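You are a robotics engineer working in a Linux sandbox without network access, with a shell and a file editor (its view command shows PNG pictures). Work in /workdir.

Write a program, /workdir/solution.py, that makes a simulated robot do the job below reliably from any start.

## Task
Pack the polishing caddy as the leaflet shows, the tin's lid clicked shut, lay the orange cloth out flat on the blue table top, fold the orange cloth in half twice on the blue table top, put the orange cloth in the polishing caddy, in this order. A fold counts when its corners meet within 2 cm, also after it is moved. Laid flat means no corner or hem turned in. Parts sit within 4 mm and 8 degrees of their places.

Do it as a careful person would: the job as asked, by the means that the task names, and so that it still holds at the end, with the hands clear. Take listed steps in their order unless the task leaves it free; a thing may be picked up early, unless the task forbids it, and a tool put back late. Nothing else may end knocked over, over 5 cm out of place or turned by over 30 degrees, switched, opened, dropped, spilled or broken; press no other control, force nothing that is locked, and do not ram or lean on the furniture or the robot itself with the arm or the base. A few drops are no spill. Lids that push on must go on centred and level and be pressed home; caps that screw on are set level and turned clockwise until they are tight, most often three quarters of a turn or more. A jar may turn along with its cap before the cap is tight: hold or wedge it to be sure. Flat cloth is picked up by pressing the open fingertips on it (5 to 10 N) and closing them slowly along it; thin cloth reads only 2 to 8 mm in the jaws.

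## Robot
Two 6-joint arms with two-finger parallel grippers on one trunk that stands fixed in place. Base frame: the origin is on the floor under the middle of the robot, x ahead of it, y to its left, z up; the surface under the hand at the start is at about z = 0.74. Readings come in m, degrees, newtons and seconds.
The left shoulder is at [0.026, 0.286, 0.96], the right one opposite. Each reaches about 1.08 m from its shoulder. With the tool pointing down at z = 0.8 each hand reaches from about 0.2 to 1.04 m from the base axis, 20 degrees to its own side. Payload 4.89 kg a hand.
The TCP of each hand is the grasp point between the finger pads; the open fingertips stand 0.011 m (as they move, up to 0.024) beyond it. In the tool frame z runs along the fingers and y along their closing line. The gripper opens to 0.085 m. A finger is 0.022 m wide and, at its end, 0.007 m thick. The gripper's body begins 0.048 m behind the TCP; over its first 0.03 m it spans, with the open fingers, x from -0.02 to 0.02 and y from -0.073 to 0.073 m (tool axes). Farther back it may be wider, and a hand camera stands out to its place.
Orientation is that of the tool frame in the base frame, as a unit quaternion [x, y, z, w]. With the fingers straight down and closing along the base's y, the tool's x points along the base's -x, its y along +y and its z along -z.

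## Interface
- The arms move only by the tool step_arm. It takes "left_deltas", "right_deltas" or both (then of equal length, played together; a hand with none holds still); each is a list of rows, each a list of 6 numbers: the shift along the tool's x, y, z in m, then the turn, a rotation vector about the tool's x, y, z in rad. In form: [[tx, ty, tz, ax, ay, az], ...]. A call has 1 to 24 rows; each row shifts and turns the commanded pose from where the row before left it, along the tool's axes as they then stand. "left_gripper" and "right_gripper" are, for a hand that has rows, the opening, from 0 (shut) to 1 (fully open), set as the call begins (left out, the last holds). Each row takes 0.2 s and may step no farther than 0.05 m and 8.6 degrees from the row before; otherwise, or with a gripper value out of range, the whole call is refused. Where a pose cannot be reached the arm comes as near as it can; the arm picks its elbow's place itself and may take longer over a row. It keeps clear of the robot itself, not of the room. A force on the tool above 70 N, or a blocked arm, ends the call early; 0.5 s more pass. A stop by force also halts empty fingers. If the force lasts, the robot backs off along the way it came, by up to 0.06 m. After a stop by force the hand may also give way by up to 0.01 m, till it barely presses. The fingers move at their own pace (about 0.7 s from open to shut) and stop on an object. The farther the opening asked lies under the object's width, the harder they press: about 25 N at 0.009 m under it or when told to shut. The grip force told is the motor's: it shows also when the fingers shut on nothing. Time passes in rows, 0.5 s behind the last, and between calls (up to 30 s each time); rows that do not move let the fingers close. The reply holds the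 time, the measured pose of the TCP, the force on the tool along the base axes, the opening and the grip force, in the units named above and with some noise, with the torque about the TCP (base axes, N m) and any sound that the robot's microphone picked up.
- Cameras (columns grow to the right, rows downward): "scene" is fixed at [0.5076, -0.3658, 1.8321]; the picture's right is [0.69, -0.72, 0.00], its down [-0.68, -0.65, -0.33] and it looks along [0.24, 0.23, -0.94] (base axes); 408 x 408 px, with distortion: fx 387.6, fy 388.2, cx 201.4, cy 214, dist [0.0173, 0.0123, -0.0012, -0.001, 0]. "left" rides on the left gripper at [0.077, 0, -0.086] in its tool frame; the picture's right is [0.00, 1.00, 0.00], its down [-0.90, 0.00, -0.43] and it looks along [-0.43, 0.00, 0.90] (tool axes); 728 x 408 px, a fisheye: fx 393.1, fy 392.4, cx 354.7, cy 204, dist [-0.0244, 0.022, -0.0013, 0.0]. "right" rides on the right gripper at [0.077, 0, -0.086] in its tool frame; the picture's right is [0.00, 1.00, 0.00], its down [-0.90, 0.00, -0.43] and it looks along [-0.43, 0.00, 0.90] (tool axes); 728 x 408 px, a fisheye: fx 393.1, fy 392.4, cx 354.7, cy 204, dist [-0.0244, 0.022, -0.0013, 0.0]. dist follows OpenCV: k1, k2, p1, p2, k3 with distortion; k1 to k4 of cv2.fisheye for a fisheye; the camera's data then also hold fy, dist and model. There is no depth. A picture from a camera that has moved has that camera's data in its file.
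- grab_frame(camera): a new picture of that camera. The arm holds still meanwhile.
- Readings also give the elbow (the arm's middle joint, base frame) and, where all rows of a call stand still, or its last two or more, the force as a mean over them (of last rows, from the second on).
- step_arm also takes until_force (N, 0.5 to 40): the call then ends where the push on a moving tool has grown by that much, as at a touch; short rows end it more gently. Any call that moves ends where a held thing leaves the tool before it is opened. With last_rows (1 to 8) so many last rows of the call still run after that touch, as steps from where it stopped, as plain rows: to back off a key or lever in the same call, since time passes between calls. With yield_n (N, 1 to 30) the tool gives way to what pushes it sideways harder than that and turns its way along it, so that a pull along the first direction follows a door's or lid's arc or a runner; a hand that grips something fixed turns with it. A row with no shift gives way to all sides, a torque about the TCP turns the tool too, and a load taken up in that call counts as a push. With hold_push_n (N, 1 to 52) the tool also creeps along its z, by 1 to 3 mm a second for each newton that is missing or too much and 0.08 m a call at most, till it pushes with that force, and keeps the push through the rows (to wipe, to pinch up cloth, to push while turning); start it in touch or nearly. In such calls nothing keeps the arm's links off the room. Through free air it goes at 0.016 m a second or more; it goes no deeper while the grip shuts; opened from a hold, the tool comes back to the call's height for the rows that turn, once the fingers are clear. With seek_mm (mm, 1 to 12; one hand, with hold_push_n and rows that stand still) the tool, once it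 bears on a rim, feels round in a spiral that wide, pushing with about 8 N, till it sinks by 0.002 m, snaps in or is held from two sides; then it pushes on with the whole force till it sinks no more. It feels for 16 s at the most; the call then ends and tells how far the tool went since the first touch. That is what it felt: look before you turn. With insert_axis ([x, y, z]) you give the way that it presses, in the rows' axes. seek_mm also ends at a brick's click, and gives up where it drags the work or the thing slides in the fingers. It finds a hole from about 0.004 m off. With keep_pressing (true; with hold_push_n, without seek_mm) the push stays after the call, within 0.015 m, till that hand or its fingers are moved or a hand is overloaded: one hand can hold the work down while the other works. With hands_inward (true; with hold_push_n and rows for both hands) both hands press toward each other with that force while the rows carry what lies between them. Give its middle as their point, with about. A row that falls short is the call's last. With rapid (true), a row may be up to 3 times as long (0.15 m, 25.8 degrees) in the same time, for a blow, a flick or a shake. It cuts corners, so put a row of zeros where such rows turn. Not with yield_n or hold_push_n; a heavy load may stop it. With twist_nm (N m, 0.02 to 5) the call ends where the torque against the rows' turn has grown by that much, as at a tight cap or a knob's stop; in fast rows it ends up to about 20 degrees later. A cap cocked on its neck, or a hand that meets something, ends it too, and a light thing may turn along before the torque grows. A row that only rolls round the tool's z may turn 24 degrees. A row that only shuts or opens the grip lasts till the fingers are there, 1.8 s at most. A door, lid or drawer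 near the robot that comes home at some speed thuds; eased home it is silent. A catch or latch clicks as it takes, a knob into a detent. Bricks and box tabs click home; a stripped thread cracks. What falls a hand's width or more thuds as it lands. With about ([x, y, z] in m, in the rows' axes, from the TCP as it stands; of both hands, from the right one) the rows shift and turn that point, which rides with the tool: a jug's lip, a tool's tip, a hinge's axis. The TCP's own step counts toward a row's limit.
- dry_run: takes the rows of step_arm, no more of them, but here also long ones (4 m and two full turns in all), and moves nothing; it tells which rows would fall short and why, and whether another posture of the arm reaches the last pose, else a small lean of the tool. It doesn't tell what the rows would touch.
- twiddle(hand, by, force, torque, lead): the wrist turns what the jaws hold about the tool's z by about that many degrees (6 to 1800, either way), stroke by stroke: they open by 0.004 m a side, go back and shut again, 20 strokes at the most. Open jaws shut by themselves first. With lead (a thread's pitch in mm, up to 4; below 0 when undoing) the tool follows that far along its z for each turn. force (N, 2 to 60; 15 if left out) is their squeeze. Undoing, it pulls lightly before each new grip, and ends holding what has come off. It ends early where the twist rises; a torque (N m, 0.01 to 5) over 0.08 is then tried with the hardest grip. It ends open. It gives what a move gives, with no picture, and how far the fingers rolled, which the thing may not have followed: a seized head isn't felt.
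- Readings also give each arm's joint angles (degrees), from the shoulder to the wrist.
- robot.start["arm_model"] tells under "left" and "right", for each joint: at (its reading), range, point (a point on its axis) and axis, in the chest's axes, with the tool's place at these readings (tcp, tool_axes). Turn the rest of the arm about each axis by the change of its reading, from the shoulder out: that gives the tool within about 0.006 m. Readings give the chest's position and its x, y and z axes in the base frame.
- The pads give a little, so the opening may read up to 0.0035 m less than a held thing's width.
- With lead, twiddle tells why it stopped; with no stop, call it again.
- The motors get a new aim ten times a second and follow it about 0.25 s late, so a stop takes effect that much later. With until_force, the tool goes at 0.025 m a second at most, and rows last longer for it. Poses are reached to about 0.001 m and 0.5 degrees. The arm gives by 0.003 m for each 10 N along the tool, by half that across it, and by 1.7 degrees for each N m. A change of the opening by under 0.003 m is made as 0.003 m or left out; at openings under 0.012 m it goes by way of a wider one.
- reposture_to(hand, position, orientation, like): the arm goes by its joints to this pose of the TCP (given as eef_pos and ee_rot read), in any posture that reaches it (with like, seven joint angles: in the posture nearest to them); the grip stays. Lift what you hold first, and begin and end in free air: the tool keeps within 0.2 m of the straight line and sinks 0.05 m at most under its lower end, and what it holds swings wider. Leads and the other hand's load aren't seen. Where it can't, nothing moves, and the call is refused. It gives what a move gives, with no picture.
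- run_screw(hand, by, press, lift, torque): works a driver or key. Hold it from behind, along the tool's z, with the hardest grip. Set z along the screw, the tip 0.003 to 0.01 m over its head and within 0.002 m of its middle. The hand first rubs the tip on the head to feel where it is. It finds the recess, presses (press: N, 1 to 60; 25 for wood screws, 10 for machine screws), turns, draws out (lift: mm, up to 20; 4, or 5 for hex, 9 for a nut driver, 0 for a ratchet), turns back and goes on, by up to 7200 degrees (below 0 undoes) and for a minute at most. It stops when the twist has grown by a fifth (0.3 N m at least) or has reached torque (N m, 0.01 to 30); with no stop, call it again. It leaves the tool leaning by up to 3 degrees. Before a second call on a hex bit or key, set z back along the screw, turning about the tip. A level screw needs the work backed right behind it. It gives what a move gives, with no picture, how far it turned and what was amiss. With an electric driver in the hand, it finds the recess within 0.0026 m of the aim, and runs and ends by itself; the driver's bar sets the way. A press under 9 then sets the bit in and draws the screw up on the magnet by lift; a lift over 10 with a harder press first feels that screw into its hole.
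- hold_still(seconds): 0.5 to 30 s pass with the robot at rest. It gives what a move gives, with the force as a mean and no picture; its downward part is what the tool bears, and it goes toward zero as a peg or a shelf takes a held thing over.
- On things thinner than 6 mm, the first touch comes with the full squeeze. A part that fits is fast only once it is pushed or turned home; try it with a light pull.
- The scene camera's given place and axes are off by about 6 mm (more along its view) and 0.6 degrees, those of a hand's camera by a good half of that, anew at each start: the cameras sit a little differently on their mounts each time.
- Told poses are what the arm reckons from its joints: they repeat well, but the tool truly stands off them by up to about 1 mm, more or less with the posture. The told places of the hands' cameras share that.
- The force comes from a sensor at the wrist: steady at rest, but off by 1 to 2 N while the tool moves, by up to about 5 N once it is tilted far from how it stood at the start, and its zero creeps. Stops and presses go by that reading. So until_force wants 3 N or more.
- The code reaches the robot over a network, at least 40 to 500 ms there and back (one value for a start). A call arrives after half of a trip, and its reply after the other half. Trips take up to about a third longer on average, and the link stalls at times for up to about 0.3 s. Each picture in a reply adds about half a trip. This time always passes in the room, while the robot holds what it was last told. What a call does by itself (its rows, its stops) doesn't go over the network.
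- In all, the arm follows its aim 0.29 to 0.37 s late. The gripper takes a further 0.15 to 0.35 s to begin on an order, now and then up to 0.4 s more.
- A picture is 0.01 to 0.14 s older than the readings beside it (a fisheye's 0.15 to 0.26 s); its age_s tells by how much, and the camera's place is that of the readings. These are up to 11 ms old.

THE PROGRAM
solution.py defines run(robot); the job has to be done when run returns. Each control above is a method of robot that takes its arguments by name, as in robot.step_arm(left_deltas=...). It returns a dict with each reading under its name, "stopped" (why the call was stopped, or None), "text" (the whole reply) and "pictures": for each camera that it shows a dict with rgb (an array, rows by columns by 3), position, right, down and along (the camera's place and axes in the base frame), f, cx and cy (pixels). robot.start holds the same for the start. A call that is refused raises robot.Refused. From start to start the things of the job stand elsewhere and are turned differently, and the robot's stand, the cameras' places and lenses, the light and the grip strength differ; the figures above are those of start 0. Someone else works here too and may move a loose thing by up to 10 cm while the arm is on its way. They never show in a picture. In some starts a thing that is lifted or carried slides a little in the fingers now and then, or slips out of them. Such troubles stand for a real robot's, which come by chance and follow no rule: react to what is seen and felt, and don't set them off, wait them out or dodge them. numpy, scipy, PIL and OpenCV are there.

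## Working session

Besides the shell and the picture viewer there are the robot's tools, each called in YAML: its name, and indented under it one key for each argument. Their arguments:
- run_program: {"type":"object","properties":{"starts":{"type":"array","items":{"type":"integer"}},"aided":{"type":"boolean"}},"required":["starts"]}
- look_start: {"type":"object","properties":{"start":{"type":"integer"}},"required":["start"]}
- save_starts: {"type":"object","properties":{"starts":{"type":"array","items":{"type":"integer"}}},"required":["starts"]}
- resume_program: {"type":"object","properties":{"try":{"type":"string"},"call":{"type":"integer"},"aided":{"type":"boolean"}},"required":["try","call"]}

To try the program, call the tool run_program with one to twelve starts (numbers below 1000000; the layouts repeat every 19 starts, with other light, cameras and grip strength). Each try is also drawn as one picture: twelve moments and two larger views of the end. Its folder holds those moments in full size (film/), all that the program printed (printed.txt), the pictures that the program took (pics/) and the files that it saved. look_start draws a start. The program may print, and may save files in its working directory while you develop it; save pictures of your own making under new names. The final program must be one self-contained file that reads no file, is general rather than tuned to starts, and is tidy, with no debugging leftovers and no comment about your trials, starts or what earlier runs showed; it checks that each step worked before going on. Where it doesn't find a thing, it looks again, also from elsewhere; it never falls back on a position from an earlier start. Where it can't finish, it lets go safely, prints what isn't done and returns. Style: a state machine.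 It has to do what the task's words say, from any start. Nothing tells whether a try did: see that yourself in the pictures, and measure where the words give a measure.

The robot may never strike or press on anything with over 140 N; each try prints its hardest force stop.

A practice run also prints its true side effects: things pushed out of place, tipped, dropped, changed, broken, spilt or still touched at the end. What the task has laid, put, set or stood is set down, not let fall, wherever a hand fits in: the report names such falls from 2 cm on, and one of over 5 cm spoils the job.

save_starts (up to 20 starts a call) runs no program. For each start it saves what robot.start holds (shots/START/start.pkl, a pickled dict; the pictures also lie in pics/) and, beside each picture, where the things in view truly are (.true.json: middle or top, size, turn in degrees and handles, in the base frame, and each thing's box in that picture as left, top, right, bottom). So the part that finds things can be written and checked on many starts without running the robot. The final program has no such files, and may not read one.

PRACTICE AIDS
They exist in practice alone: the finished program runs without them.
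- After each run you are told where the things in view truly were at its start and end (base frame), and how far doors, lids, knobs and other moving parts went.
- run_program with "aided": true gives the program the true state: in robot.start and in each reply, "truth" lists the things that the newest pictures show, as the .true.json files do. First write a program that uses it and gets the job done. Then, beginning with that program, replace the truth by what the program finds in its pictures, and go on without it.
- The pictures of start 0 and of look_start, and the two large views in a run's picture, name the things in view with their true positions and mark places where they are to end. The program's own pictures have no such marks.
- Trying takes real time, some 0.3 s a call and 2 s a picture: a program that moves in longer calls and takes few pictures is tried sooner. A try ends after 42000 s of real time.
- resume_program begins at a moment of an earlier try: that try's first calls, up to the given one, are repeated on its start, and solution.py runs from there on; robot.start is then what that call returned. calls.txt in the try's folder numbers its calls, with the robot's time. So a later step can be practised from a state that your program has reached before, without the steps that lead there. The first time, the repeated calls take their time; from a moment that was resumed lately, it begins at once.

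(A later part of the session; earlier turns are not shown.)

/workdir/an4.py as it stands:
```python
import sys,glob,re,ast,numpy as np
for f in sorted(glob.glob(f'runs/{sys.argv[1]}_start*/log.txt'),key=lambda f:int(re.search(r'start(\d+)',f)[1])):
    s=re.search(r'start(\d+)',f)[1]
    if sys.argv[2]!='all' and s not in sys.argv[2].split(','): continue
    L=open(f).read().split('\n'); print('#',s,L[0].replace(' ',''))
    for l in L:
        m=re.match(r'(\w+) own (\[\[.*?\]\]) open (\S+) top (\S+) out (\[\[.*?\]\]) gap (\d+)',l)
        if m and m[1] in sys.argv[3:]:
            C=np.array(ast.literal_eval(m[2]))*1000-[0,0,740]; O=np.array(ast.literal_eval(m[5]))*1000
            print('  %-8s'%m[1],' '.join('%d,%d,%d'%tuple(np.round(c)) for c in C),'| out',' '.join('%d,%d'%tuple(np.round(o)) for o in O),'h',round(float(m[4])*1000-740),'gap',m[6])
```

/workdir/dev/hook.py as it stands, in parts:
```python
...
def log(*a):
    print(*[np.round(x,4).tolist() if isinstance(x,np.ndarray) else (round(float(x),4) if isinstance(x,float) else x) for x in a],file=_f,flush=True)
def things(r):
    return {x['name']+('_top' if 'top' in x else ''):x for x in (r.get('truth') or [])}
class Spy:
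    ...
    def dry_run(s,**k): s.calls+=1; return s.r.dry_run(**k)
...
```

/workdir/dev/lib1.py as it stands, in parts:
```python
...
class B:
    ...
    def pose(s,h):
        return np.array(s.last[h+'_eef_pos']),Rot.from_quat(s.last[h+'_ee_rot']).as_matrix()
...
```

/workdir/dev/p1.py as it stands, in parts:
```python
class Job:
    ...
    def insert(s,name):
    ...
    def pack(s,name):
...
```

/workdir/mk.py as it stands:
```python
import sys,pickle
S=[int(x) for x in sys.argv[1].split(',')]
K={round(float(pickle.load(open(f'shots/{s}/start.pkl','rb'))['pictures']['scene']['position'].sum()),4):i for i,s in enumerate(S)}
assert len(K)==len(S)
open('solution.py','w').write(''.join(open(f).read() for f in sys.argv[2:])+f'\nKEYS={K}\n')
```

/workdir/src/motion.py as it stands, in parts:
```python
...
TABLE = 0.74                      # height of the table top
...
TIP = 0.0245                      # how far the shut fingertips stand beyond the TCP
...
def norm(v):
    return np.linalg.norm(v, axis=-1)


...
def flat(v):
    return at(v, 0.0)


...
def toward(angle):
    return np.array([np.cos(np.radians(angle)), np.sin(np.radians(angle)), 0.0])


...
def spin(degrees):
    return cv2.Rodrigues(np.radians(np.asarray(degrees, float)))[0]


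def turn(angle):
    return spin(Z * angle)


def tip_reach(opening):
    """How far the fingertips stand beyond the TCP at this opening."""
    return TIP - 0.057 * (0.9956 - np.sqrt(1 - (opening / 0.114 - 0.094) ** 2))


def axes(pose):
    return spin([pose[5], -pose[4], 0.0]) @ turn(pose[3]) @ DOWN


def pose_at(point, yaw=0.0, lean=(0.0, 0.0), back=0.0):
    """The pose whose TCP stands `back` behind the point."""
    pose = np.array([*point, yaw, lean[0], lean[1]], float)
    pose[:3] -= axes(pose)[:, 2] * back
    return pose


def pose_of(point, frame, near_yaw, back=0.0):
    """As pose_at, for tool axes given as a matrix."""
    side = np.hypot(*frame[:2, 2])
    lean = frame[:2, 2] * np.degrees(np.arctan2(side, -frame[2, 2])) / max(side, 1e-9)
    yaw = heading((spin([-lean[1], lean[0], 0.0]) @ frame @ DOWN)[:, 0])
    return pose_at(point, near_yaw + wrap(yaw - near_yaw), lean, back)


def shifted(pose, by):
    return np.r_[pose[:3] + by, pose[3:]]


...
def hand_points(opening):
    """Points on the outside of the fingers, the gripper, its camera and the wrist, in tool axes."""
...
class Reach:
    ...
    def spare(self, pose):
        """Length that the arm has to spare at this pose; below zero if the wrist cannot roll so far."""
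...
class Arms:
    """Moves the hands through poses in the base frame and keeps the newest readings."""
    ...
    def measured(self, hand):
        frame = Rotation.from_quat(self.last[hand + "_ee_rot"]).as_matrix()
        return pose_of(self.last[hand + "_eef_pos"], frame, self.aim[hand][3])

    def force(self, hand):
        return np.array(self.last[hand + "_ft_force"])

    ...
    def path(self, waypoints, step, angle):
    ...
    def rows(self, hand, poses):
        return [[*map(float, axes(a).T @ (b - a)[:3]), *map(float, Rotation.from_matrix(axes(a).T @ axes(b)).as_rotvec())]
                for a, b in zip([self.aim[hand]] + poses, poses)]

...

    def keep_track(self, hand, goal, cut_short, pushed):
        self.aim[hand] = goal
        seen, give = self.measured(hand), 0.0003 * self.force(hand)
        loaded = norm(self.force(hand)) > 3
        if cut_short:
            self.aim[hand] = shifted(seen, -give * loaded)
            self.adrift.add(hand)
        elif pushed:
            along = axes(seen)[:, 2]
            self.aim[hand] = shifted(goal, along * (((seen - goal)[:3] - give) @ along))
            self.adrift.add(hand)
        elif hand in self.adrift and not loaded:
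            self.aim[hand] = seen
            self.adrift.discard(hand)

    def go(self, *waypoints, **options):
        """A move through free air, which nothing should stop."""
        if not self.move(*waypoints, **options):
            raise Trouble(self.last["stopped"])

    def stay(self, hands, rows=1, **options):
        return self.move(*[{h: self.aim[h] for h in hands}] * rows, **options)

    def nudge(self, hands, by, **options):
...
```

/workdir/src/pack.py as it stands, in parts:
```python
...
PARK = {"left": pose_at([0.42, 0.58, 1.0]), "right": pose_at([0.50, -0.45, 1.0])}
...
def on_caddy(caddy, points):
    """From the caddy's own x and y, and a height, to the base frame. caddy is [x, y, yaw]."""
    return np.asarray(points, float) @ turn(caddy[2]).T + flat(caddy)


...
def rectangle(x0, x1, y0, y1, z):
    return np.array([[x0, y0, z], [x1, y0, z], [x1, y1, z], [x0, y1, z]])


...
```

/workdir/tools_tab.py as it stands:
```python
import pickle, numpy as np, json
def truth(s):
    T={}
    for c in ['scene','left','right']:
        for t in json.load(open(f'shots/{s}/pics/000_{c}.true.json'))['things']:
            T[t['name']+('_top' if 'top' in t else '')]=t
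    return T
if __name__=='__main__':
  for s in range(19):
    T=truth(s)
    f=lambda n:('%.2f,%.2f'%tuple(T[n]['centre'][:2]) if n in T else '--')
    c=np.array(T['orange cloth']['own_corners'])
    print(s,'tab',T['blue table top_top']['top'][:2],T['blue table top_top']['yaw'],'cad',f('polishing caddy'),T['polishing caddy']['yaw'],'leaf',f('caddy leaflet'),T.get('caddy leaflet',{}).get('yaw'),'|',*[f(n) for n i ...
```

View /workdir/tmp/m.png

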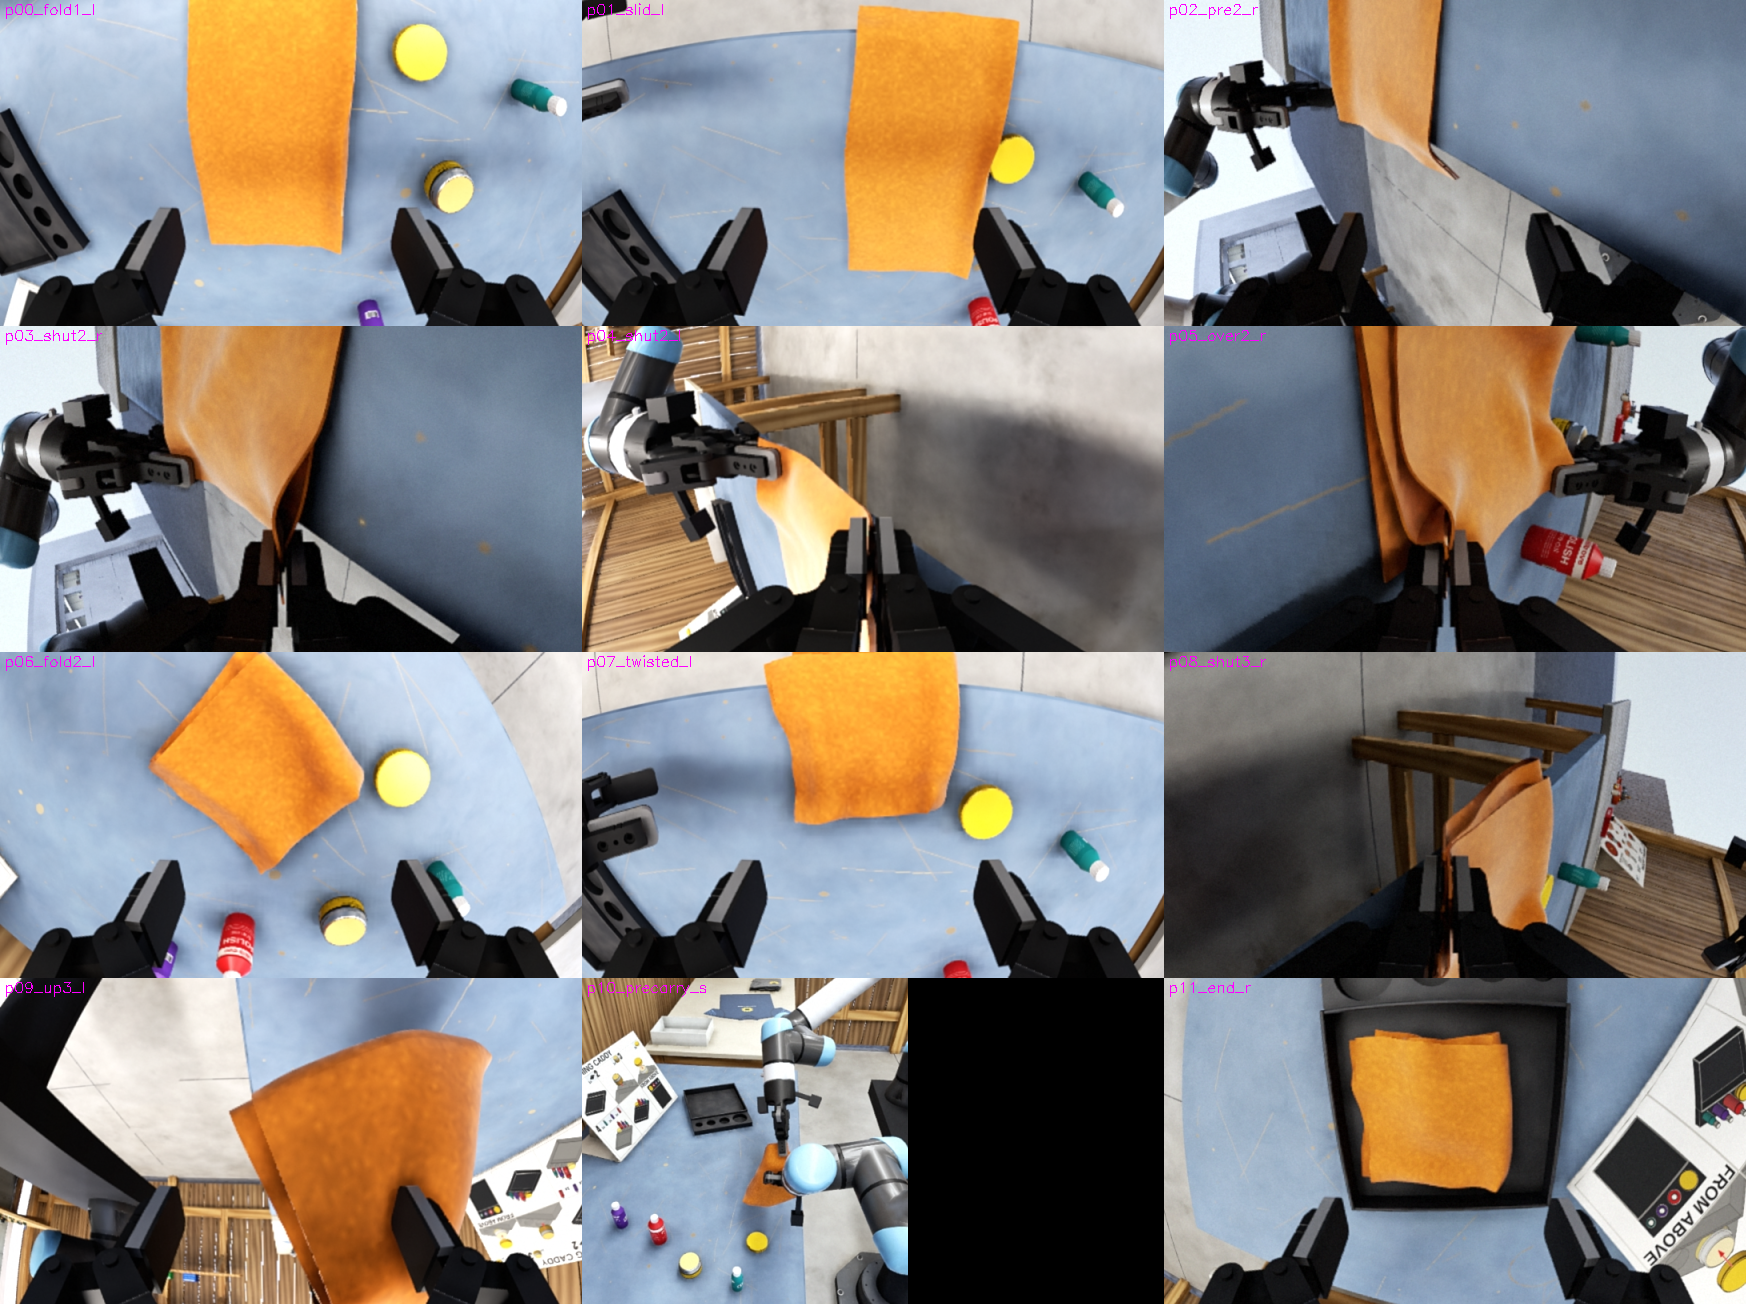

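```bash
cd /workdir && python3 an4.py 015 16,35,54,73,130,149,187,225 flat up1 fold1 | cut -c1-110; grep -v own runs/015_start130/log.txt | cut -c1-220 | head -60
```

```text
# 16 0((4,0.042,55,0.022,0.11,0.019,0),(4,0.044,0.022,30,40,0.025))
  flat     514,-157,1 825,-157,4 827,160,1 517,156,2 | out 517,156 514,-157 825,-157 827,160 h 12 gap 445
  up1      674,-161,30 676,-158,34 686,158,29 673,156,35 | out 666,-160 674,-161 686,158 666,162 h 188 gap 319
  fold1    506,14,1 505,12,6 826,7,2 822,17,1 | out 515,164 505,12 826,7 831,164 h 16 gap 321
# 35 1((7,0.042,55,0.022,0.09,0.019,0),(7,0.044,0.022,0,40,0.025))
  flat     516,-158,1 828,-154,1 826,161,1 516,156,2 | out 516,156 516,-158 828,-154 826,161 h 12 gap 444
  up1      673,-160,29 674,-158,33 674,161,28 667,160,34 | out 657,159 666,-159 673,-160 674,161 h 189 gap 321
  fold1    507,10,2 507,12,3 826,10,1 826,22,1 | out 513,165 507,10 826,10 831,168 h 17 gap 319
# 54 2((4,0.042,55,0.016,0.11,0.019,0),(4,0.044,0.028,30,40,0.025))
  flat     517,-161,1 828,-160,5 828,156,1 519,153,1 | out 519,153 517,-161 828,-160 828,156 h 12 gap 444
  up1      668,-166,31 670,-163,35 676,155,28 670,154,34 | out 662,-164 668,-166 676,155 661,153 h 190 gap 321
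  fold1    509,12,4 506,13,7 824,7,2 825,18,1 | out 514,166 506,13 824,7 832,165 h 16 gap 319
# 73 3((7,0.042,60,0.022,0.13,0.022,0),(7,0.044,0.028,15,40,0.025))
  flat     517,-159,1 827,-158,1 828,157,1 519,155,1 | out 519,155 517,-159 827,-158 828,157 h 13 gap 443
  up1      681,-161,31 684,-160,35 685,156,28 675,156,34 | out 673,-161 684,-160 685,156 668,161 h 189 gap 317
  fold1    509,10,3 507,12,4 825,8,4 826,16,2 | out 516,167 509,10 825,8 832,166 h 17 gap 319
# 130 6((4,0.038,55,0.022,0.11,0.016,0),(10,0.04,0.022,15,45,0.025))
  flat     516,-158,1 827,-157,1 828,160,1 518,155,2 | out 518,155 516,-158 827,-157 828,160 h 12 gap 445
  up1      668,-162,30 668,-157,34 695,159,32 675,156,35 | out 662,-160 668,-162 695,159 669,163 h 189 gap 322
  fold1    507,11,1 506,11,3 826,8,3 822,17,1 | out 514,165 507,11 826,8 831,167 h 16 gap 320
# 149 7((10,0.042,50,0.022,0.11,0.016,0),(4,0.044,0.028,30,35,0.02))
  flat     516,-159,1 827,-158,1 827,157,1 517,154,1 | out 517,154 516,-159 827,-158 827,157 h 11 gap 443
  up1      669,-164,30 670,-161,34 680,158,28 674,155,33 | out 668,161 663,-162 669,-164 680,158 h 189 gap 322
  fold1    506,15,1 506,12,2 826,8,2 823,17,1 | out 515,163 506,12 826,8 831,167 h 16 gap 320
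# 187 9((4,0.042,60,0.016,0.09,0.022,0),(4,0.044,0.022,15,30,0.02))
  flat     515,-160,1 826,-158,5 827,157,1 517,153,2 | out 517,153 515,-160 826,-158 827,157 h 12 gap 444
  up1      667,-164,30 669,-161,35 678,157,27 672,155,34 | out 662,156 660,-162 667,-164 678,157 h 188 gap 321
  fold1    508,14,1 509,12,6 829,7,2 825,19,1 | out 516,164 509,12 829,7 833,164 h 16 gap 321
# 225 11((4,0.042,45,0.022,0.11,0.015,0),(4,0.044,0.022,40,40,0.025))
  flat     516,-158,1 827,-158,1 828,158,1 521,150,1 | out 521,150 516,-158 827,-158 828,158 h 12 gap 444
  up1      674,-164,31 678,-160,34 676,157,29 665,151,36 | out 667,-163 674,-164 675,158 657,155 h 189 gap 321
  fold1    510,11,4 508,13,5 824,8,18 823,20,10 | out 517,167 510,11 824,8 833,166 h 18 gap 316
6 ((4, 0.038, 55, 0.022, 0.11, 0.016, 0), (10, 0.04, 0.022, 15, 45, 0.025))
press t 5.6 r [0.5359, 0.1224, 0.7635] F [-0.5, 0.7, 6.8] w 0.0404 gf 0.7 tq [-0.26, 0.11, -0.01] err [-0.0001, 0.0002, 0.002, -0.026, -0.1322, -0.199]
press t 5.6 l [0.8138, 0.1397, 0.763] F [-1.6, 0.1, 7.9] w 0.0408 gf 1.0 tq [-0.21, 0.01, -0.03] err [-0.0002, -0.0005, 0.0024, -0.3696, 0.0944, -0.1899]
shut t 9.0 r [0.5362, 0.1218, 0.7654] F [-0.6, -0.8, 9.5] w 0.0024 gf 29.6 tq [-0.16, 0.04, 0.0] err [0.0002, -0.0004, 0.0031, -0.026, -0.0129, -0.3087]
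shut t 9.0 l [0.8143, 0.1398, 0.7652] F [0.6, -1.5, 7.6] w 0.0024 gf 29.8 tq [-0.15, -0.01, 0.0] err [0.0003, -0.0004, 0.0037, 0.0885, 0.1074, -0.4181]
sync right [0.0, -0.0007, -0.0007, -0.026, -0.1274, -0.3135]
sync left [-0.0007, -0.0002, -0.0007, 0.0885, -0.1364, -0.0845]
hang t 18.4 l [0.8366, 0.1394, 1.0675] F [0.3, 1.1, -0.2] w 0.0024 gf 29.7 tq [-0.15, 0.03, -0.09] err [0.0, 0.0, -0.0001, -0.1233, 0.1531, -0.2448]
hang t 18.4 r [0.8356, -0.14, 1.0674] F [0.6, 0.6, -1.6] w 0.0024 gf 30.3 tq [-0.07, 0.0, -0.06] err [-0.0008, -0.0006, -0.0002, -0.2062, 0.4067, -0.0177]
press t 32.4 r [0.6673, -0.1419, 0.7623] F [-0.9, -0.7, 7.7] w 0.0508 gf 1.1 tq [0.02, 0.12, 0.02] err [0.0007, 0.0005, 0.0023, -0.0513, 0.2438, 0.2424]
press t 32.4 l [0.669, 0.1424, 0.7621] F [0.0, 0.6, 8.9] w 0.0512 gf 1.3 tq [0.08, 0.1, 0.0] err [0.001, -0.0001, 0.0027, -0.0513, 0.2433, 0.0804]
shut t 35.7 r [0.668, -0.1423, 0.7658] F [0.2, 0.1, 10.1] w 0.0056 gf 5.2 tq [-0.1, 0.06, -0.01] err [0.0014, 0.0001, 0.0042, -0.0513, 0.5684, 0.4036]
shut t 35.7 l [0.6694, 0.1421, 0.7653] F [-2.2, 1.1, 10.6] w 0.0024 gf 13.9 tq [0.04, 0.05, 0.0] err [0.0014, -0.0004, 0.0043, -0.0513, 0.4059, 0.242]
sync right [0.0009, 0.0002, -0.0011, -0.0513, 0.2443, 0.4045]
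sync left [0.001, -0.0004, -0.001, -0.0513, 0.2433, 0.0804]
up1 t 40.1 l [0.6692, 0.1426, 0.9377] F [0.0, 0.1, -0.7] w 0.0024 gf 13.4 tq [0.0, 0.0, -0.02] err [-0.0004, 0.0004, 0.0002, -0.0513, -0.1621, 0.0005]
up1 t 40.1 r [0.6678, -0.1421, 0.9375] F [-0.1, 0.4, -0.2] w 0.0024 gf 29.4 tq [-0.04, 0.03, -0.01] err [-0.0004, 0.0, 0.0, -0.0513, -0.0813, -0.0808]
over1 t 49.4 l [0.8093, 0.1639, 0.7734] F [-1.2, 0.8, 0.5] w 0.0024 gf 13.8 tq [-0.07, -0.2, 0.08] err [0.0001, 0.0006, 0.0002, 0.0, -0.2318, -0.0178]
over1 t 49.4 r [0.5235, 0.1624, 0.772] F [-0.3, 1.6, -0.8] w 0.0024 gf 29.6 tq [-0.2, 0.01, 0.07] err [-0.0013, -0.0008, -0.0012, 0.1186, -0.0847, -0.1285]
press t 65.0 l [0.5897, 0.0879, 0.7541] F [-0.2, 0.4, 0.0] w 0.0852 gf 0.0 tq [-0.05, -0.03, 0.01] err [-0.0008, -0.0005, 0.0, 0.0731, -0.3441, 0.1136]
slid t 68.0 l [0.5115, 0.1593, 0.7527] F [1.0, -1.0, 4.9] w 0.0852 gf 1.2 tq [-0.04, -0.04, -0.01] err [-0.0005, -0.0007, 0.0015, 0.2292, -0.1144, -0.1148]
sync left [-0.0006, 0.0002, 0.0002, 0.3438, -0.1146, -0.0003]
hem 0.0095 [[0.436, 0.08, 0.724], [0.441, 0.233, 0.75]] [[0.748, 0.064, 0.743], [0.761, 0.222, 0.755]]
STOP stopped in row 11 (left hand): the force on the tool passed its limit at 70 N (the readings are from after the
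in2 t 78.3 l [0.4452, 0.2324, 0.752] F [-6.8, 4.8, 3.5] w 0.0704 gf 0.6 tq [0.04, -0.15, 0.48] err [-0.0008, 0.0013, -0.0001, 0.3876, 0.1861, -0.0255] stops so far: 1, the hardest at 70 N
in2 t 78.3 r [0.4463, 0.0817, 0.7528] F [0.5, -0.8, 2.9] w 0.0704 gf 0.1 tq [-0.29, -0.01, 0.0] err [0.0003, -0.0002, 0.0007, 0.2581, -0.2422, -0.3324] stops so far: 1, the hardest at 70 N
shut t 81.3 l [0.4457, 0.2301, 0.7541] F [-3.8, -1.9, 11.1] w 0.0032 gf 30.3 tq [-0.55, -0.34, 0.0] err [-0.0003, -0.001, 0.002, -0.5197, -0.1356, -1.2051] stops so far: 1, the hardest at 70 N
shut t 81.3 r [0.4459, 0.0824, 0.7541] F [-1.0, 1.2, 7.9] w 0.0032 gf 30.1 tq [-0.15, -0.04, 0.17] err [-0.0001, 0.0005, 0.002, 0.6459, -0.3102, 0.0245] stops so far: 1, the hardest at 70 N
up2 t 86.3 l [0.5915, 0.223, 0.8696] F [-0.9, -5.8, -0.1] w 0.0024 gf 29.3 tq [-0.36, -0.25, 0.09] err [0.0, -0.0021, -0.0015, -0.1836, -0.4273, -1.0297] stops so far: 1, the hardest at 70 N
up2 t 86.3 r [0.5916, 0.0786, 0.8712] F [0.4, 6.7, 2.5] w 0.0024 gf 29.5 tq [-0.13, -0.05, 0.0] err [0.0001, 0.0027, 0.0001, 0.2744, -0.3008, 0.2673] stops so far: 1, the hardest at 70 N
over2 t 89.7 l [0.7397, 0.2184, 0.7848] F [-7.5, -3.9, 43.9] w 0.0024 gf 30.0 tq [1.96, -0.19, 0.27] err [0.0027, -0.0007, 0.0147, -0.1276, 0.4165, 2.7922] stops so far: 1, the hardest at 70 N
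over2 t 89.7 r [0.7371, 0.0707, 0.7715] F [0.8, 2.2, 2.6] w 0.0024 gf 29.6 tq [-0.26, -0.03, 0.04] err [0.0001, 0.0008, 0.0014, 0.0, 0.1191, -0.0756] stops so far: 1, the hardest at 70 N
sync right [0.0005, -0.0003, 0.0006, 0.129, 0.0574, -0.23]
sync left [0.0008, -0.0006, -0.0022, -0.259, -0.3639, -0.5375]
press t 107.3 l [0.6821, 0.1413, 0.7539] F [-1.5, 0.7, 10.9] w 0.0856 gf 0.5 tq [-0.02, 0.07, 0.01] err [0.0003, -0.0002, 0.0033, 0.0254, 0.1919, -0.1696] stops so far: 1, the hardest at 70 N
slid t 111.8 l [0.5017, 0.131, 0.7532] F [3.2, 0.7, 10.1] w 0.0868 gf 2.8 tq [0.16, -0.08, 0.0] err [0.0016, -0.0, 0.003, 0.3361, 0.4252, 0.4469] stops so far: 1, the hardest at 70 N
sync left [-0.0009, -0.0001, -0.0015, 0.3361, 0.0639, -0.1489]
in3 t 123.9 r [0.4461, 0.0573, 0.7562] F [-1.5, -2.5, 2.8] w 0.0752 gf 1.3 tq [-0.28, 0.04, -0.1] err [0.0001, 0.0011, 0.0011, -0.5168, 0.0094, -0.0756] stops so far: 1, the hardest at 70 N
shut t 126.6 r [0.4466, 0.0579, 0.757] F [0.7, 0.6, 7.0] w 0.0048 gf 29.8 tq [-0.1, -0.04, 0.08] err [0.0006, 0.0017, 0.0019, 0.0, -0.1191, 0.2823] stops so far: 1, the hardest at 70 N
up3 t 130.2 r [0.5353, 0.1492, 0.9946] F [0.1, -0.2, 1.7] w 0.004 gf 30.4 tq [-0.2, -0.06, -0.02] err [0.0014, 0.0003, -0.0003, -0.1913, -0.0756, 0.1508] stops so far: 1, the hardest at 70 N
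carry 0 0 21.0 -70.5316 0.1766
over3 t 144.9 r [0.7164, -0.3492, 0.784] F [2.0, 0.1, -0.2] w 0.004 gf 29.7 tq [-0.04, 0.16, 0.04] err [-0.0004, 0.0006, -0.0023, -0.2553, -0.1019, 0.0958] stops so far: 1, the hardest at 70 N
out3 t 148.4 r [0.6938, -0.3569, 0.802] F [2.3, 0.9, -0.6] w 0.0252 gf 0.0 tq [-0.1, 0.17, -0.04] err [-0.0, 0.0011, -0.002, -0.2553, -0.1019, 0.0958] stops so far: 1, the hardest at 70 N
tray [[-0.091, 0.073, 0.001], [-0.097, -0.076, 0.001], [0.058, -0.074, 0.012], [0.048, 0.076, 0.001]]
```

```bash
cd /workdir
python3 tools_tab.py | cut -c1-230
python3 - <<'E'
import sys; sys.path.insert(0,'.')
from tools_tab import *
exec(open('src/motion.py').read()); exec(open('src/pack.py').read())
for s in range(19):
    T=truth(s); K=T['polishing caddy']; cad=np.array([*K['centre'][:2],K['yaw']]); xf=T['blue table top_top']['top'][0]-.39
    C=on_caddy(cad,rectangle(-.11,.11,-.1405,.1405,0)); L=T.get('caddy leaflet')
    lf=rectangle(-.21,.21,-.0965,.0965,0)@turn(L['yaw']).T+flat(L['centre']) if L else np.zeros((1,3))
    print(s,round(xf,2),'caddy ymax',C[:,1].max().round(2),'x',(C[:,0].min()-xf).round(2),(C[:,0].max()-xf).round(2),'leaf',[(round(p[0]-xf,2),round(p[1],2)) for p in lf[np.argsort(-lf[:,1])][:2]])
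E
```

```text
0 tab [0.91, -0.12] -90.0 cad 0.77,-0.42 73.0 leaf -- None | 0.72,0.20 0.94,0.09 0.59,0.16 0.86,0.30 0.69,0.09 | cl [0.587 0.032] [[0.049, -0.303], [0.119, -0.01], [0.304, 0.044]] 0.64 []
1 tab [0.86, -0.07] -90.0 cad 0.70,-0.38 5.0 leaf 1.00,-0.39 -108.0 | 0.53,0.29 0.71,0.24 0.54,0.15 0.72,0.39 0.89,0.33 | cl [0.468 0.075] [[0.053, -0.303], [0.12, -0.01], [0.304, 0.047]] 0.64 []
2 tab [0.71, 0.03] -90.0 cad 0.62,-0.32 49.0 leaf 0.97,-0.16 -91.0 | 0.49,0.24 0.38,0.31 0.78,0.23 0.77,0.18 0.61,0.45 | cl [0.386 0.182] [[0.05, -0.303], [0.12, -0.01], [0.305, 0.044]] 0.64 []
3 tab [0.76, -0.07] -90.0 cad 0.59,-0.41 -18.0 leaf 0.90,-0.34 -86.0 | 0.59,0.24 0.75,0.34 0.66,0.15 0.72,0.16 0.58,0.36 | cl [0.437 0.082] [[0.049, -0.303], [0.119, -0.01], [0.304, 0.044]] 0.64 []
4 tab [0.71, 0.08] -90.0 cad 0.63,-0.28 142.0 leaf -- None | 0.53,0.32 0.74,0.36 0.57,0.54 0.74,0.13 0.51,0.42 | cl [0.342 0.252] [[0.05, -0.303], [0.12, -0.01], [0.305, 0.045]] 0.64 []
5 tab [0.76, -0.07] -90.0 cad 0.56,-0.45 170.0 leaf 0.86,-0.39 -82.0 | 0.75,0.34 0.42,0.16 0.59,0.21 0.58,0.38 0.61,0.32 | cl [0.38  0.095] [[0.037, -0.305], [0.12, -0.016], [0.306, 0.031]] 0.64 []
6 tab [0.71, 0.03] -90.0 cad 0.65,-0.30 157.0 leaf 0.95,-0.16 -83.0 | 0.66,0.49 0.59,0.38 0.44,0.24 0.42,0.47 0.45,0.31 | cl [0.386 0.182] [[0.05, -0.303], [0.12, -0.01], [0.305, 0.044]] 0.64 []
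7 tab [0.91, -0.02] -90.0 cad 0.82,-0.27 93.0 leaf -- None | 0.69,0.35 1.02,0.19 0.65,0.23 0.58,0.27 0.82,0.34 | cl [0.586 0.132] [[0.05, -0.303], [0.12, -0.01], [0.305, 0.044]] 0.64 []
8 tab [0.91, -0.02] -90.0 cad 0.80,-0.26 1.0 leaf -- None | 0.66,0.20 0.60,0.42 0.77,0.22 0.55,0.16 0.55,0.28 | cl [0.586 0.132] [[0.05, -0.303], [0.12, -0.01], [0.305, 0.044]] 0.64 []
9 tab [0.76, -0.07] -90.0 cad 0.60,-0.45 -173.0 leaf -- None | 0.56,0.21 0.57,0.41 0.87,0.26 0.70,0.20 0.75,0.26 | cl [0.465 0.131] [[0.046, -0.304], [0.12, -0.012], [0.305, 0.04]] 0.64 []
10 tab [0.86, -0.12] -90.0 cad 0.77,-0.53 123.0 leaf -- None | 0.73,0.11 0.58,0.25 0.92,0.06 0.80,0.31 0.85,0.13 | cl [0.537 0.032] [[0.049, -0.303], [0.119, -0.01], [0.304, 0.044]] 0.64 []
11 tab [0.91, 0.08] -90.0 cad 0.81,-0.27 99.0 leaf -- None | 0.94,0.28 0.95,0.42 0.79,0.34 0.78,0.42 0.59,0.30 | cl [0.587 0.232] [[0.049, -0.304], [0.119, -0.01], [0.304, 0.043]] 0.64 []
12 tab [0.81, 0.03] -90.0 cad 0.69,-0.30 -76.0 leaf 0.98,-0.13 -89.0 | 0.71,0.41 0.53,0.32 0.70,0.30 0.62,0.32 0.58,0.41 | cl [0.487 0.182] [[0.049, -0.304], [0.119, -0.01], [0.304, 0.043]] 0.64 []
13 tab [0.86, -0.02] -90.0 cad 0.76,-0.33 -9.0 leaf -- None | 0.59,0.24 0.77,0.25 0.52,0.32 0.58,0.32 0.83,0.39 | cl [0.535 0.156] [[0.056, -0.302], [0.12, -0.008], [0.303, 0.05]] 0.64 []
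14 tab [0.86, -0.12] -90.0 cad 0.64,-0.52 -17.0 leaf -- None | 0.93,0.15 0.62,0.15 0.83,0.17 0.81,0.30 0.50,0.13 | cl [0.5   0.052] [[0.024, -0.307], [0.119, -0.021], [0.307, 0.018]] 0.63 []
15 tab [0.81, 0.03] -90.0 cad 0.71,-0.30 -33.0 leaf -- None | 0.68,0.37 0.75,0.49 0.56,0.32 0.59,0.26 0.60,0.38 | cl [0.541 0.211] [[0.038, -0.305], [0.119, -0.015], [0.305, 0.033]] 0.64 []
16 tab [0.86, -0.02] -90.0 cad 0.79,-0.35 21.0 leaf -- None | 0.74,0.29 0.59,0.23 0.84,0.26 0.96,0.23 0.62,0.37 | cl [0.52  0.133] [[0.026, -0.306], [0.119, -0.02], [0.307, 0.02]] 0.64 []
17 tab [0.81, -0.07] -90.0 cad 0.70,-0.49 166.0 leaf -- None | 0.48,0.13 0.89,0.21 0.67,0.17 0.61,0.21 0.53,0.36 | cl [0.524 0.069] [[0.053, -0.303], [0.12, -0.009], [0.304, 0.048]] 0.64 []
18 tab [0.81, -0.07] -90.0 cad 0.67,-0.40 -25.0 leaf -- None | 0.70,0.39 0.64,0.30 0.71,0.21 0.93,0.17 0.86,0.14 | cl [0.487 0.082] [[0.049, -0.304], [0.119, -0.01], [0.304, 0.043]] 0.64 []
0 0.52 caddy ymax -0.28 x 0.09 0.42 leaf [(np.float64(-0.52), np.float64(0.0))]
1 0.47 caddy ymax -0.23 x 0.11 0.35 leaf [(np.float64(0.51), np.float64(-0.16)), (np.float64(0.69), np.float64(-0.22))]
2 0.32 caddy ymax -0.15 x 0.12 0.48 leaf [(np.float64(0.56), np.float64(0.05)), (np.float64(0.76), np.float64(0.05))]
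3 0.37 caddy ymax -0.24 x 0.07 0.37 leaf [(np.float64(0.61), np.float64(-0.12)), (np.float64(0.42), np.float64(-0.13))]
4 0.32 caddy ymax -0.11 x 0.14 0.48 leaf [(np.float64(-0.32), np.float64(0.0))]
5 0.37 caddy ymax -0.3 x 0.06 0.33 leaf [(np.float64(0.55), np.float64(-0.17)), (np.float64(0.36), np.float64(-0.19))]
6 0.32 caddy ymax -0.12 x 0.17 0.48 leaf [(np.float64(0.7), np.float64(0.06)), (np.float64(0.51), np.float64(0.04))]
7 0.52 caddy ymax -0.15 x 0.15 0.44 leaf [(np.float64(-0.52), np.float64(0.0))]
8 0.52 caddy ymax -0.12 x 0.16 0.39 leaf [(np.float64(-0.52), np.float64(0.0))]
9 0.37 caddy ymax -0.29 x 0.1 0.36 leaf [(np.float64(-0.37), np.float64(0.0))]
10 0.47 caddy ymax -0.36 x 0.12 0.48 leaf [(np.float64(-0.47), np.float64(0.0))]
11 0.52 caddy ymax -0.14 x 0.13 0.44 leaf [(np.float64(-0.52), np.float64(0.0))]
12 0.42 caddy ymax -0.16 x 0.11 0.43 leaf [(np.float64(0.65), np.float64(0.08)), (np.float64(0.46), np.float64(0.08))]
13 0.47 caddy ymax -0.18 x 0.16 0.42 leaf [(np.float64(-0.47), np.float64(0.0))]
14 0.47 caddy ymax -0.36 x 0.02 0.31 leaf [(np.float64(-0.47), np.float64(0.0))]
15 0.42 caddy ymax -0.12 x 0.13 0.46 leaf [(np.float64(-0.42), np.float64(0.0))]
16 0.47 caddy ymax -0.18 x 0.17 0.47 leaf [(np.float64(-0.47), np.float64(0.0))]
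17 0.42 caddy ymax -0.33 x 0.14 0.42 leaf [(np.float64(-0.42), np.float64(0.0))]
18 0.42 caddy ymax -0.23 x 0.09 0.41 leaf [(np.float64(-0.42), np.float64(0.0))]
```

```bash
cd /workdir && python3 - <<'E'
import re
s=open('src/motion.py').read()
old=s[s.index("    def keep_track"):s.index("    def go(self")]
new='''    def keep_track(self, hand, goal, cut_short, pushed):
        """Works out where the hand is commanded to be: a stop or a push leaves that off the goal."""
        self.aim[hand] = goal
        seen, give = self.measured(hand), 0.0003 * self.force(hand)
        loaded = norm(self.force(hand)) > 3
        if cut_short:
            turned = norm((seen - goal)[3:]) > 1.5
            self.aim[hand] = shifted(seen if turned else np.r_[seen[:3], goal[3:]], -give * loaded)
            self.adrift.add(hand)
        elif pushed:
            along = axes(seen)[:, 2]
            self.aim[hand] = shifted(goal, along * (((seen - goal)[:3] - give) @ along))
            self.adrift.add(hand)

    def settle(self, hands):
        """Waits in free air till the hands are at rest and takes their aim from where they stand."""
        if self.adrift & set(hands):
            self.stay(hands, 2)
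            for h in self.adrift & set(hands):
                self.aim[h] = np.r_[self.measured(h)[:3], self.aim[h][3:]]
            self.adrift -= set(hands)

'''
open('src/motion.py','w').write(s.replace(old,new))
E
cat > src/cloth0.py <<'E'


def slanted(tip, bearing, tilt, yaw):
    """The shut fingertips at tip, pointing along bearing and tilted that far from straight down."""
    return pose_at(tip, yaw, toward(bearing)[:2] * tilt, TIP)


def tip_of(pose):
    return pose[:3] + axes(pose)[:, 2] * TIP


def upper_side(pose):
    """The way from the lower finger to the upper one."""
    line = axes(pose)[:, 1]
    return line * np.sign(line[2])


def parted(pose, opening):
    """The pose at which the lower fingertip, at this opening, stands where it does in the shut pose."""
    return shifted(pose, upper_side(pose) * opening / 2 + axes(pose)[:, 2] * (TIP - tip_reach(opening)))


def page_turn(start, end, side, skew, V, count=24):
    """Poses that carry a clamped end of the strip over, from fingertips at start to fingertips at end."""
    bearing, poses = side * V['bearing'] + skew, []
    yaw = bearing + 90
    for t in np.linspace(0, 1, count + 1):
        tilt = V['tilt0'] + (180 - V['tilt1'] - V['tilt0']) * t
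        frame = spin(toward(skew + 90) * 180 * t) @ axes(slanted(start, bearing, tilt, bearing + 90))
        s = 0.25 * (1 - np.cos(np.pi * t)) + 0.5 * t
        poses.append(pose_of(start + (end - start) * s + Z * V['H'] * max(np.sin(np.pi * t), 0) ** 0.8, frame, yaw, TIP))
        yaw = poses[-1][3]
    return poses
E
cat > dev/d1.py <<'E'
def run(robot):
    T=things(robot.start); xf=T['blue table top_top']['top'][0]-0.39; A=Arms(robot); log('xf',xf)
    def dry(tag,W):
        k={h+'_deltas':A.rows(h,P) for h,P in W.items()}
        try: r=robot.dry_run(**k); log(tag,{h:round(min(A.reach[h].spare(p) for p in P),3) for h,P in W.items()},r['text'][:420].replace('\n',' | '))
        except Exception as e: log(tag,'REF',e)
    for yr in(0.08,0.16,0.24):
        for b,t0 in((70,55),(70,68)):
            V=dict(bearing=b,tilt0=t0,tilt1=57,H=0.1); W={}
            for h,s,y in(('right',1,yr+0.02),('left',-1,yr+0.14)):
                P=page_turn(np.array([xf-0.016,y,TABLE]),np.array([xf+0.27,y,TABLE+0.017]),s,0,V,18)
                pre=shifted(parted(P[0],0.06),-toward(s*b)*0.05-Z*0.025)
                W[h]=[(A.aim[h]+shifted(pre,Z*0.15))/2,shifted(pre,Z*0.15),pre]+P
            dry(f'turn {yr} {b} {t0}',W)
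        for b in(75,60):
            for t in(55,68):
                P=slanted(np.array([xf-0.015,yr+0.05,TABLE]),b,t,b-90); pre=shifted(parted(P,0.065),-toward(b)*0.05-Z*0.025)
                dry(f'corner {yr} {b} {t}',{'left':[pose_at([0.55,0.3,1.0]),PARK['left'],PARK['left'],PARK['left']],'right':[A.aim['right'],shifted(pre,Z*0.15),pre,P]})
E
python3 mk.py 2,3,7 src/motion.py dev/hook.py src/pack.py src/cloth0.py dev/d1.py && python3 - <<'E'
exec(open('src/motion.py').read()); exec(open('src/pack.py').read()); exec(open('src/cloth0.py').read())
np.set_printoptions(precision=3,suppress=True)
V=dict(bearing=70,tilt0=68,tilt1=57,H=0.1)
for s in(1,-1):
  for p in page_turn(np.array([.45,.1,TABLE]),np.array([.73,.1,TABLE+.017]),s,0,V,12):
    pts=hand_points(0.003)@axes(p).T+p[:3]; on=pts[pts[:,0]>.466]
    print(p,(on[:,2].min()-TABLE).round(3) if len(on) else None)
E
```

```text
[  0.442   0.079   0.749 160.     23.257  63.899] 0.018
[  0.458   0.078   0.784 149.949  17.445  65.79 ] 0.024
[  0.478   0.078   0.808 138.794  13.132  67.693] 0.033
[  0.502   0.077   0.828 126.594  10.277  69.316] 0.035
[  0.529   0.077   0.842 113.527   8.648  70.349] 0.038
[ 0.558  0.077  0.852 99.907  7.804 70.532] 0.042
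[ 0.588  0.077  0.857 86.147  7.145 69.731] 0.049
[ 0.618  0.077  0.857 72.693  6.023 67.983] 0.051
[ 0.647  0.078  0.851 59.944  3.878 65.483] 0.054
[ 0.674  0.078  0.841 48.191  0.339 62.518] 0.058
[ 0.699  0.079  0.825 37.598 -4.76  59.387] 0.059
[  0.72    0.08    0.803  28.213 -11.411  56.341] 0.039
[  0.737   0.081   0.77   20.    -19.495  53.562] 0.009
[  0.442   0.121   0.749  20.     23.257 -63.899] 0.016
[  0.458   0.122   0.784  30.051  17.445 -65.79 ] 0.024
[  0.478   0.122   0.808  41.206  13.132 -67.693] 0.045
[  0.502   0.123   0.828  53.406  10.277 -69.316] 0.054
[  0.529   0.123   0.842  66.473   8.648 -70.349] 0.067
[  0.558   0.123   0.852  80.093   7.804 -70.532] 0.077
[  0.588   0.123   0.857  93.853   7.145 -69.731] 0.087
[  0.618   0.123   0.857 107.307   6.023 -67.983] 0.087
[  0.647   0.122   0.851 120.056   3.878 -65.483] 0.085
[  0.674   0.122   0.841 131.809   0.339 -62.518] 0.076
[  0.699   0.121   0.825 142.402  -4.76  -59.387] 0.059
[  0.72    0.12    0.803 151.787 -11.411 -56.341] 0.039
[  0.737   0.119   0.77  160.    -19.495 -53.562] 0.009
```

run_program:
  starts: [2,3,7]
  aided: true

```text
start 2: the program ran to its end; ended at 4 s after 18 calls; force stops 0; side effects: none; picture: runs/018_start2/film.png
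truly, at the start (base frame, m): polishing caddy middle [0.623, -0.321, 0.755], turned 49.0 degrees; wax tin middle [0.487, 0.24, 0.757], turned -153.0 degrees; polish bottle middle [0.779, 0.235, 0.788], turned -23.0 degrees; tire shine bottle middle [0.774, 0.177, 0.783], turned 100.0 degrees; glass cleaner bottle middle [0.606, 0.449, 0.778], turned 156.0 degrees; wax tin lid middle [0.381, 0.307, 0.746], turned 125.0 degrees; orange cloth middle [0.532, 0.081, 0.743], its own corners [[0.386, 0.182, 0.741], [0.436, -0.121, 0.747], [0.506, 0.172, 0.742], [0.691, 0.226, 0.741]], 64% lying open; blue table top top [0.71, 0.03, 0.74], turned -90.0 degrees; polishing caddy top [0.649, -0.343, 0.744], turned 49.0 degrees; caddy leaflet middle [0.975, -0.157, 0.873], turned -91.0 degrees
truly, at the end (base frame, m): polishing caddy middle [0.623, -0.321, 0.755], turned 49.0 degrees; wax tin middle [0.487, 0.24, 0.757], turned -153.0 degrees; polish bottle middle [0.779, 0.235, 0.788], turned -23.0 degrees; tire shine bottle middle [0.774, 0.177, 0.783], turned 100.0 degrees; glass cleaner bottle middle [0.606, 0.449, 0.778], turned 156.0 degrees; wax tin lid middle [0.381, 0.307, 0.746], turned 125.0 degrees; orange cloth middle [0.532, 0.081, 0.743], its own corners [[0.386, 0.182, 0.741], [0.436, -0.121, 0.747], [0.506, 0.172, 0.742], [0.691, 0.226, 0.741]], 64% lying open; blue table top top [0.71, 0.03, 0.74], turned -90.0 degrees; polishing caddy top [0.649, -0.343, 0.744], turned 49.0 degrees; caddy leaflet middle [0.975, -0.157, 0.873], turned -91.0 degrees

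start 3: the program ran to its end; ended at 3 s after 18 calls; force stops 0; side effects: none; picture: runs/018_start3/film.png
truly, at the start (base frame, m): polishing caddy middle [0.593, -0.405, 0.755], turned -18.0 degrees; wax tin middle [0.592, 0.236, 0.757], turned -125.0 degrees; polish bottle middle [0.66, 0.149, 0.788], turned 153.0 degrees; tire shine bottle middle [0.724, 0.156, 0.783], turned -27.0 degrees; glass cleaner bottle middle [0.583, 0.358, 0.778], turned -3.0 degrees; wax tin lid middle [0.749, 0.343, 0.746], turned 26.0 degrees; orange cloth middle [0.582, -0.019, 0.743], its own corners [[0.437, 0.082, 0.741], [0.486, -0.221, 0.747], [0.556, 0.072, 0.742], [0.741, 0.126, 0.741]], 64% lying open; blue table top top [0.76, -0.07, 0.74], turned -90.0 degrees; polishing caddy top [0.582, -0.437, 0.744], turned -18.0 degrees; caddy leaflet middle [0.902, -0.336, 0.873], turned -86.0 degrees
truly, at the end (base frame, m): polishing caddy middle [0.593, -0.405, 0.755], turned -18.0 degrees; wax tin middle [0.592, 0.236, 0.757], turned -125.0 degrees; polish bottle middle [0.66, 0.149, 0.788], turned 153.0 degrees; tire shine bottle middle [0.724, 0.156, 0.783], turned -27.0 degrees; glass cleaner bottle middle [0.583, 0.358, 0.778], turned -3.0 degrees; wax tin lid middle [0.749, 0.343, 0.746], turned 26.0 degrees; orange cloth middle [0.582, -0.019, 0.743], its own corners [[0.437, 0.082, 0.741], [0.486, -0.221, 0.747], [0.556, 0.072, 0.742], [0.741, 0.126, 0.741]], 64% lying open; blue table top top [0.76, -0.07, 0.74], turned -90.0 degrees; polishing caddy top [0.582, -0.437, 0.744], turned -18.0 degrees; caddy leaflet middle [0.902, -0.336, 0.873], turned -86.0 degrees

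start 7: the program ran to its end; ended at 3 s after 18 calls; force stops 0; side effects: none; picture: runs/018_start7/film.png
truly, at the start (base frame, m): polishing caddy middle [0.816, -0.272, 0.755], turned 93.0 degrees; wax tin middle [0.689, 0.354, 0.757], turned 40.0 degrees; polish bottle middle [0.654, 0.226, 0.788], turned -63.0 degrees; tire shine bottle middle [0.58, 0.271, 0.783], turned -178.0 degrees; glass cleaner bottle middle [0.825, 0.342, 0.778], turned 75.0 degrees; wax tin lid middle [1.017, 0.191, 0.746], turned 154.0 degrees; orange cloth middle [0.732, 0.031, 0.743], its own corners [[0.586, 0.132, 0.741], [0.636, -0.171, 0.747], [0.706, 0.122, 0.742], [0.891, 0.176, 0.741]], 64% lying open; blue table top top [0.91, -0.02, 0.74], turned -90.0 degrees; polishing caddy top [0.85, -0.27, 0.744], turned 93.0 degrees
truly, at the end (base frame, m): polishing caddy middle [0.816, -0.272, 0.755], turned 93.0 degrees; wax tin middle [0.689, 0.354, 0.757], turned 40.0 degrees; polish bottle middle [0.654, 0.226, 0.788], turned -63.0 degrees; tire shine bottle middle [0.58, 0.271, 0.783], turned -178.0 degrees; glass cleaner bottle middle [0.825, 0.342, 0.778], turned 75.0 degrees; wax tin lid middle [1.017, 0.191, 0.746], turned 154.0 degrees; orange cloth middle [0.732, 0.031, 0.743], its own corners [[0.586, 0.132, 0.741], [0.636, -0.171, 0.747], [0.706, 0.122, 0.742], [0.891, 0.176, 0.741]], 64% lying open; blue table top top [0.91, -0.02, 0.74], turned -90.0 degrees; polishing caddy top [0.85, -0.27, 0.744], turned 93.0 degrees
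```

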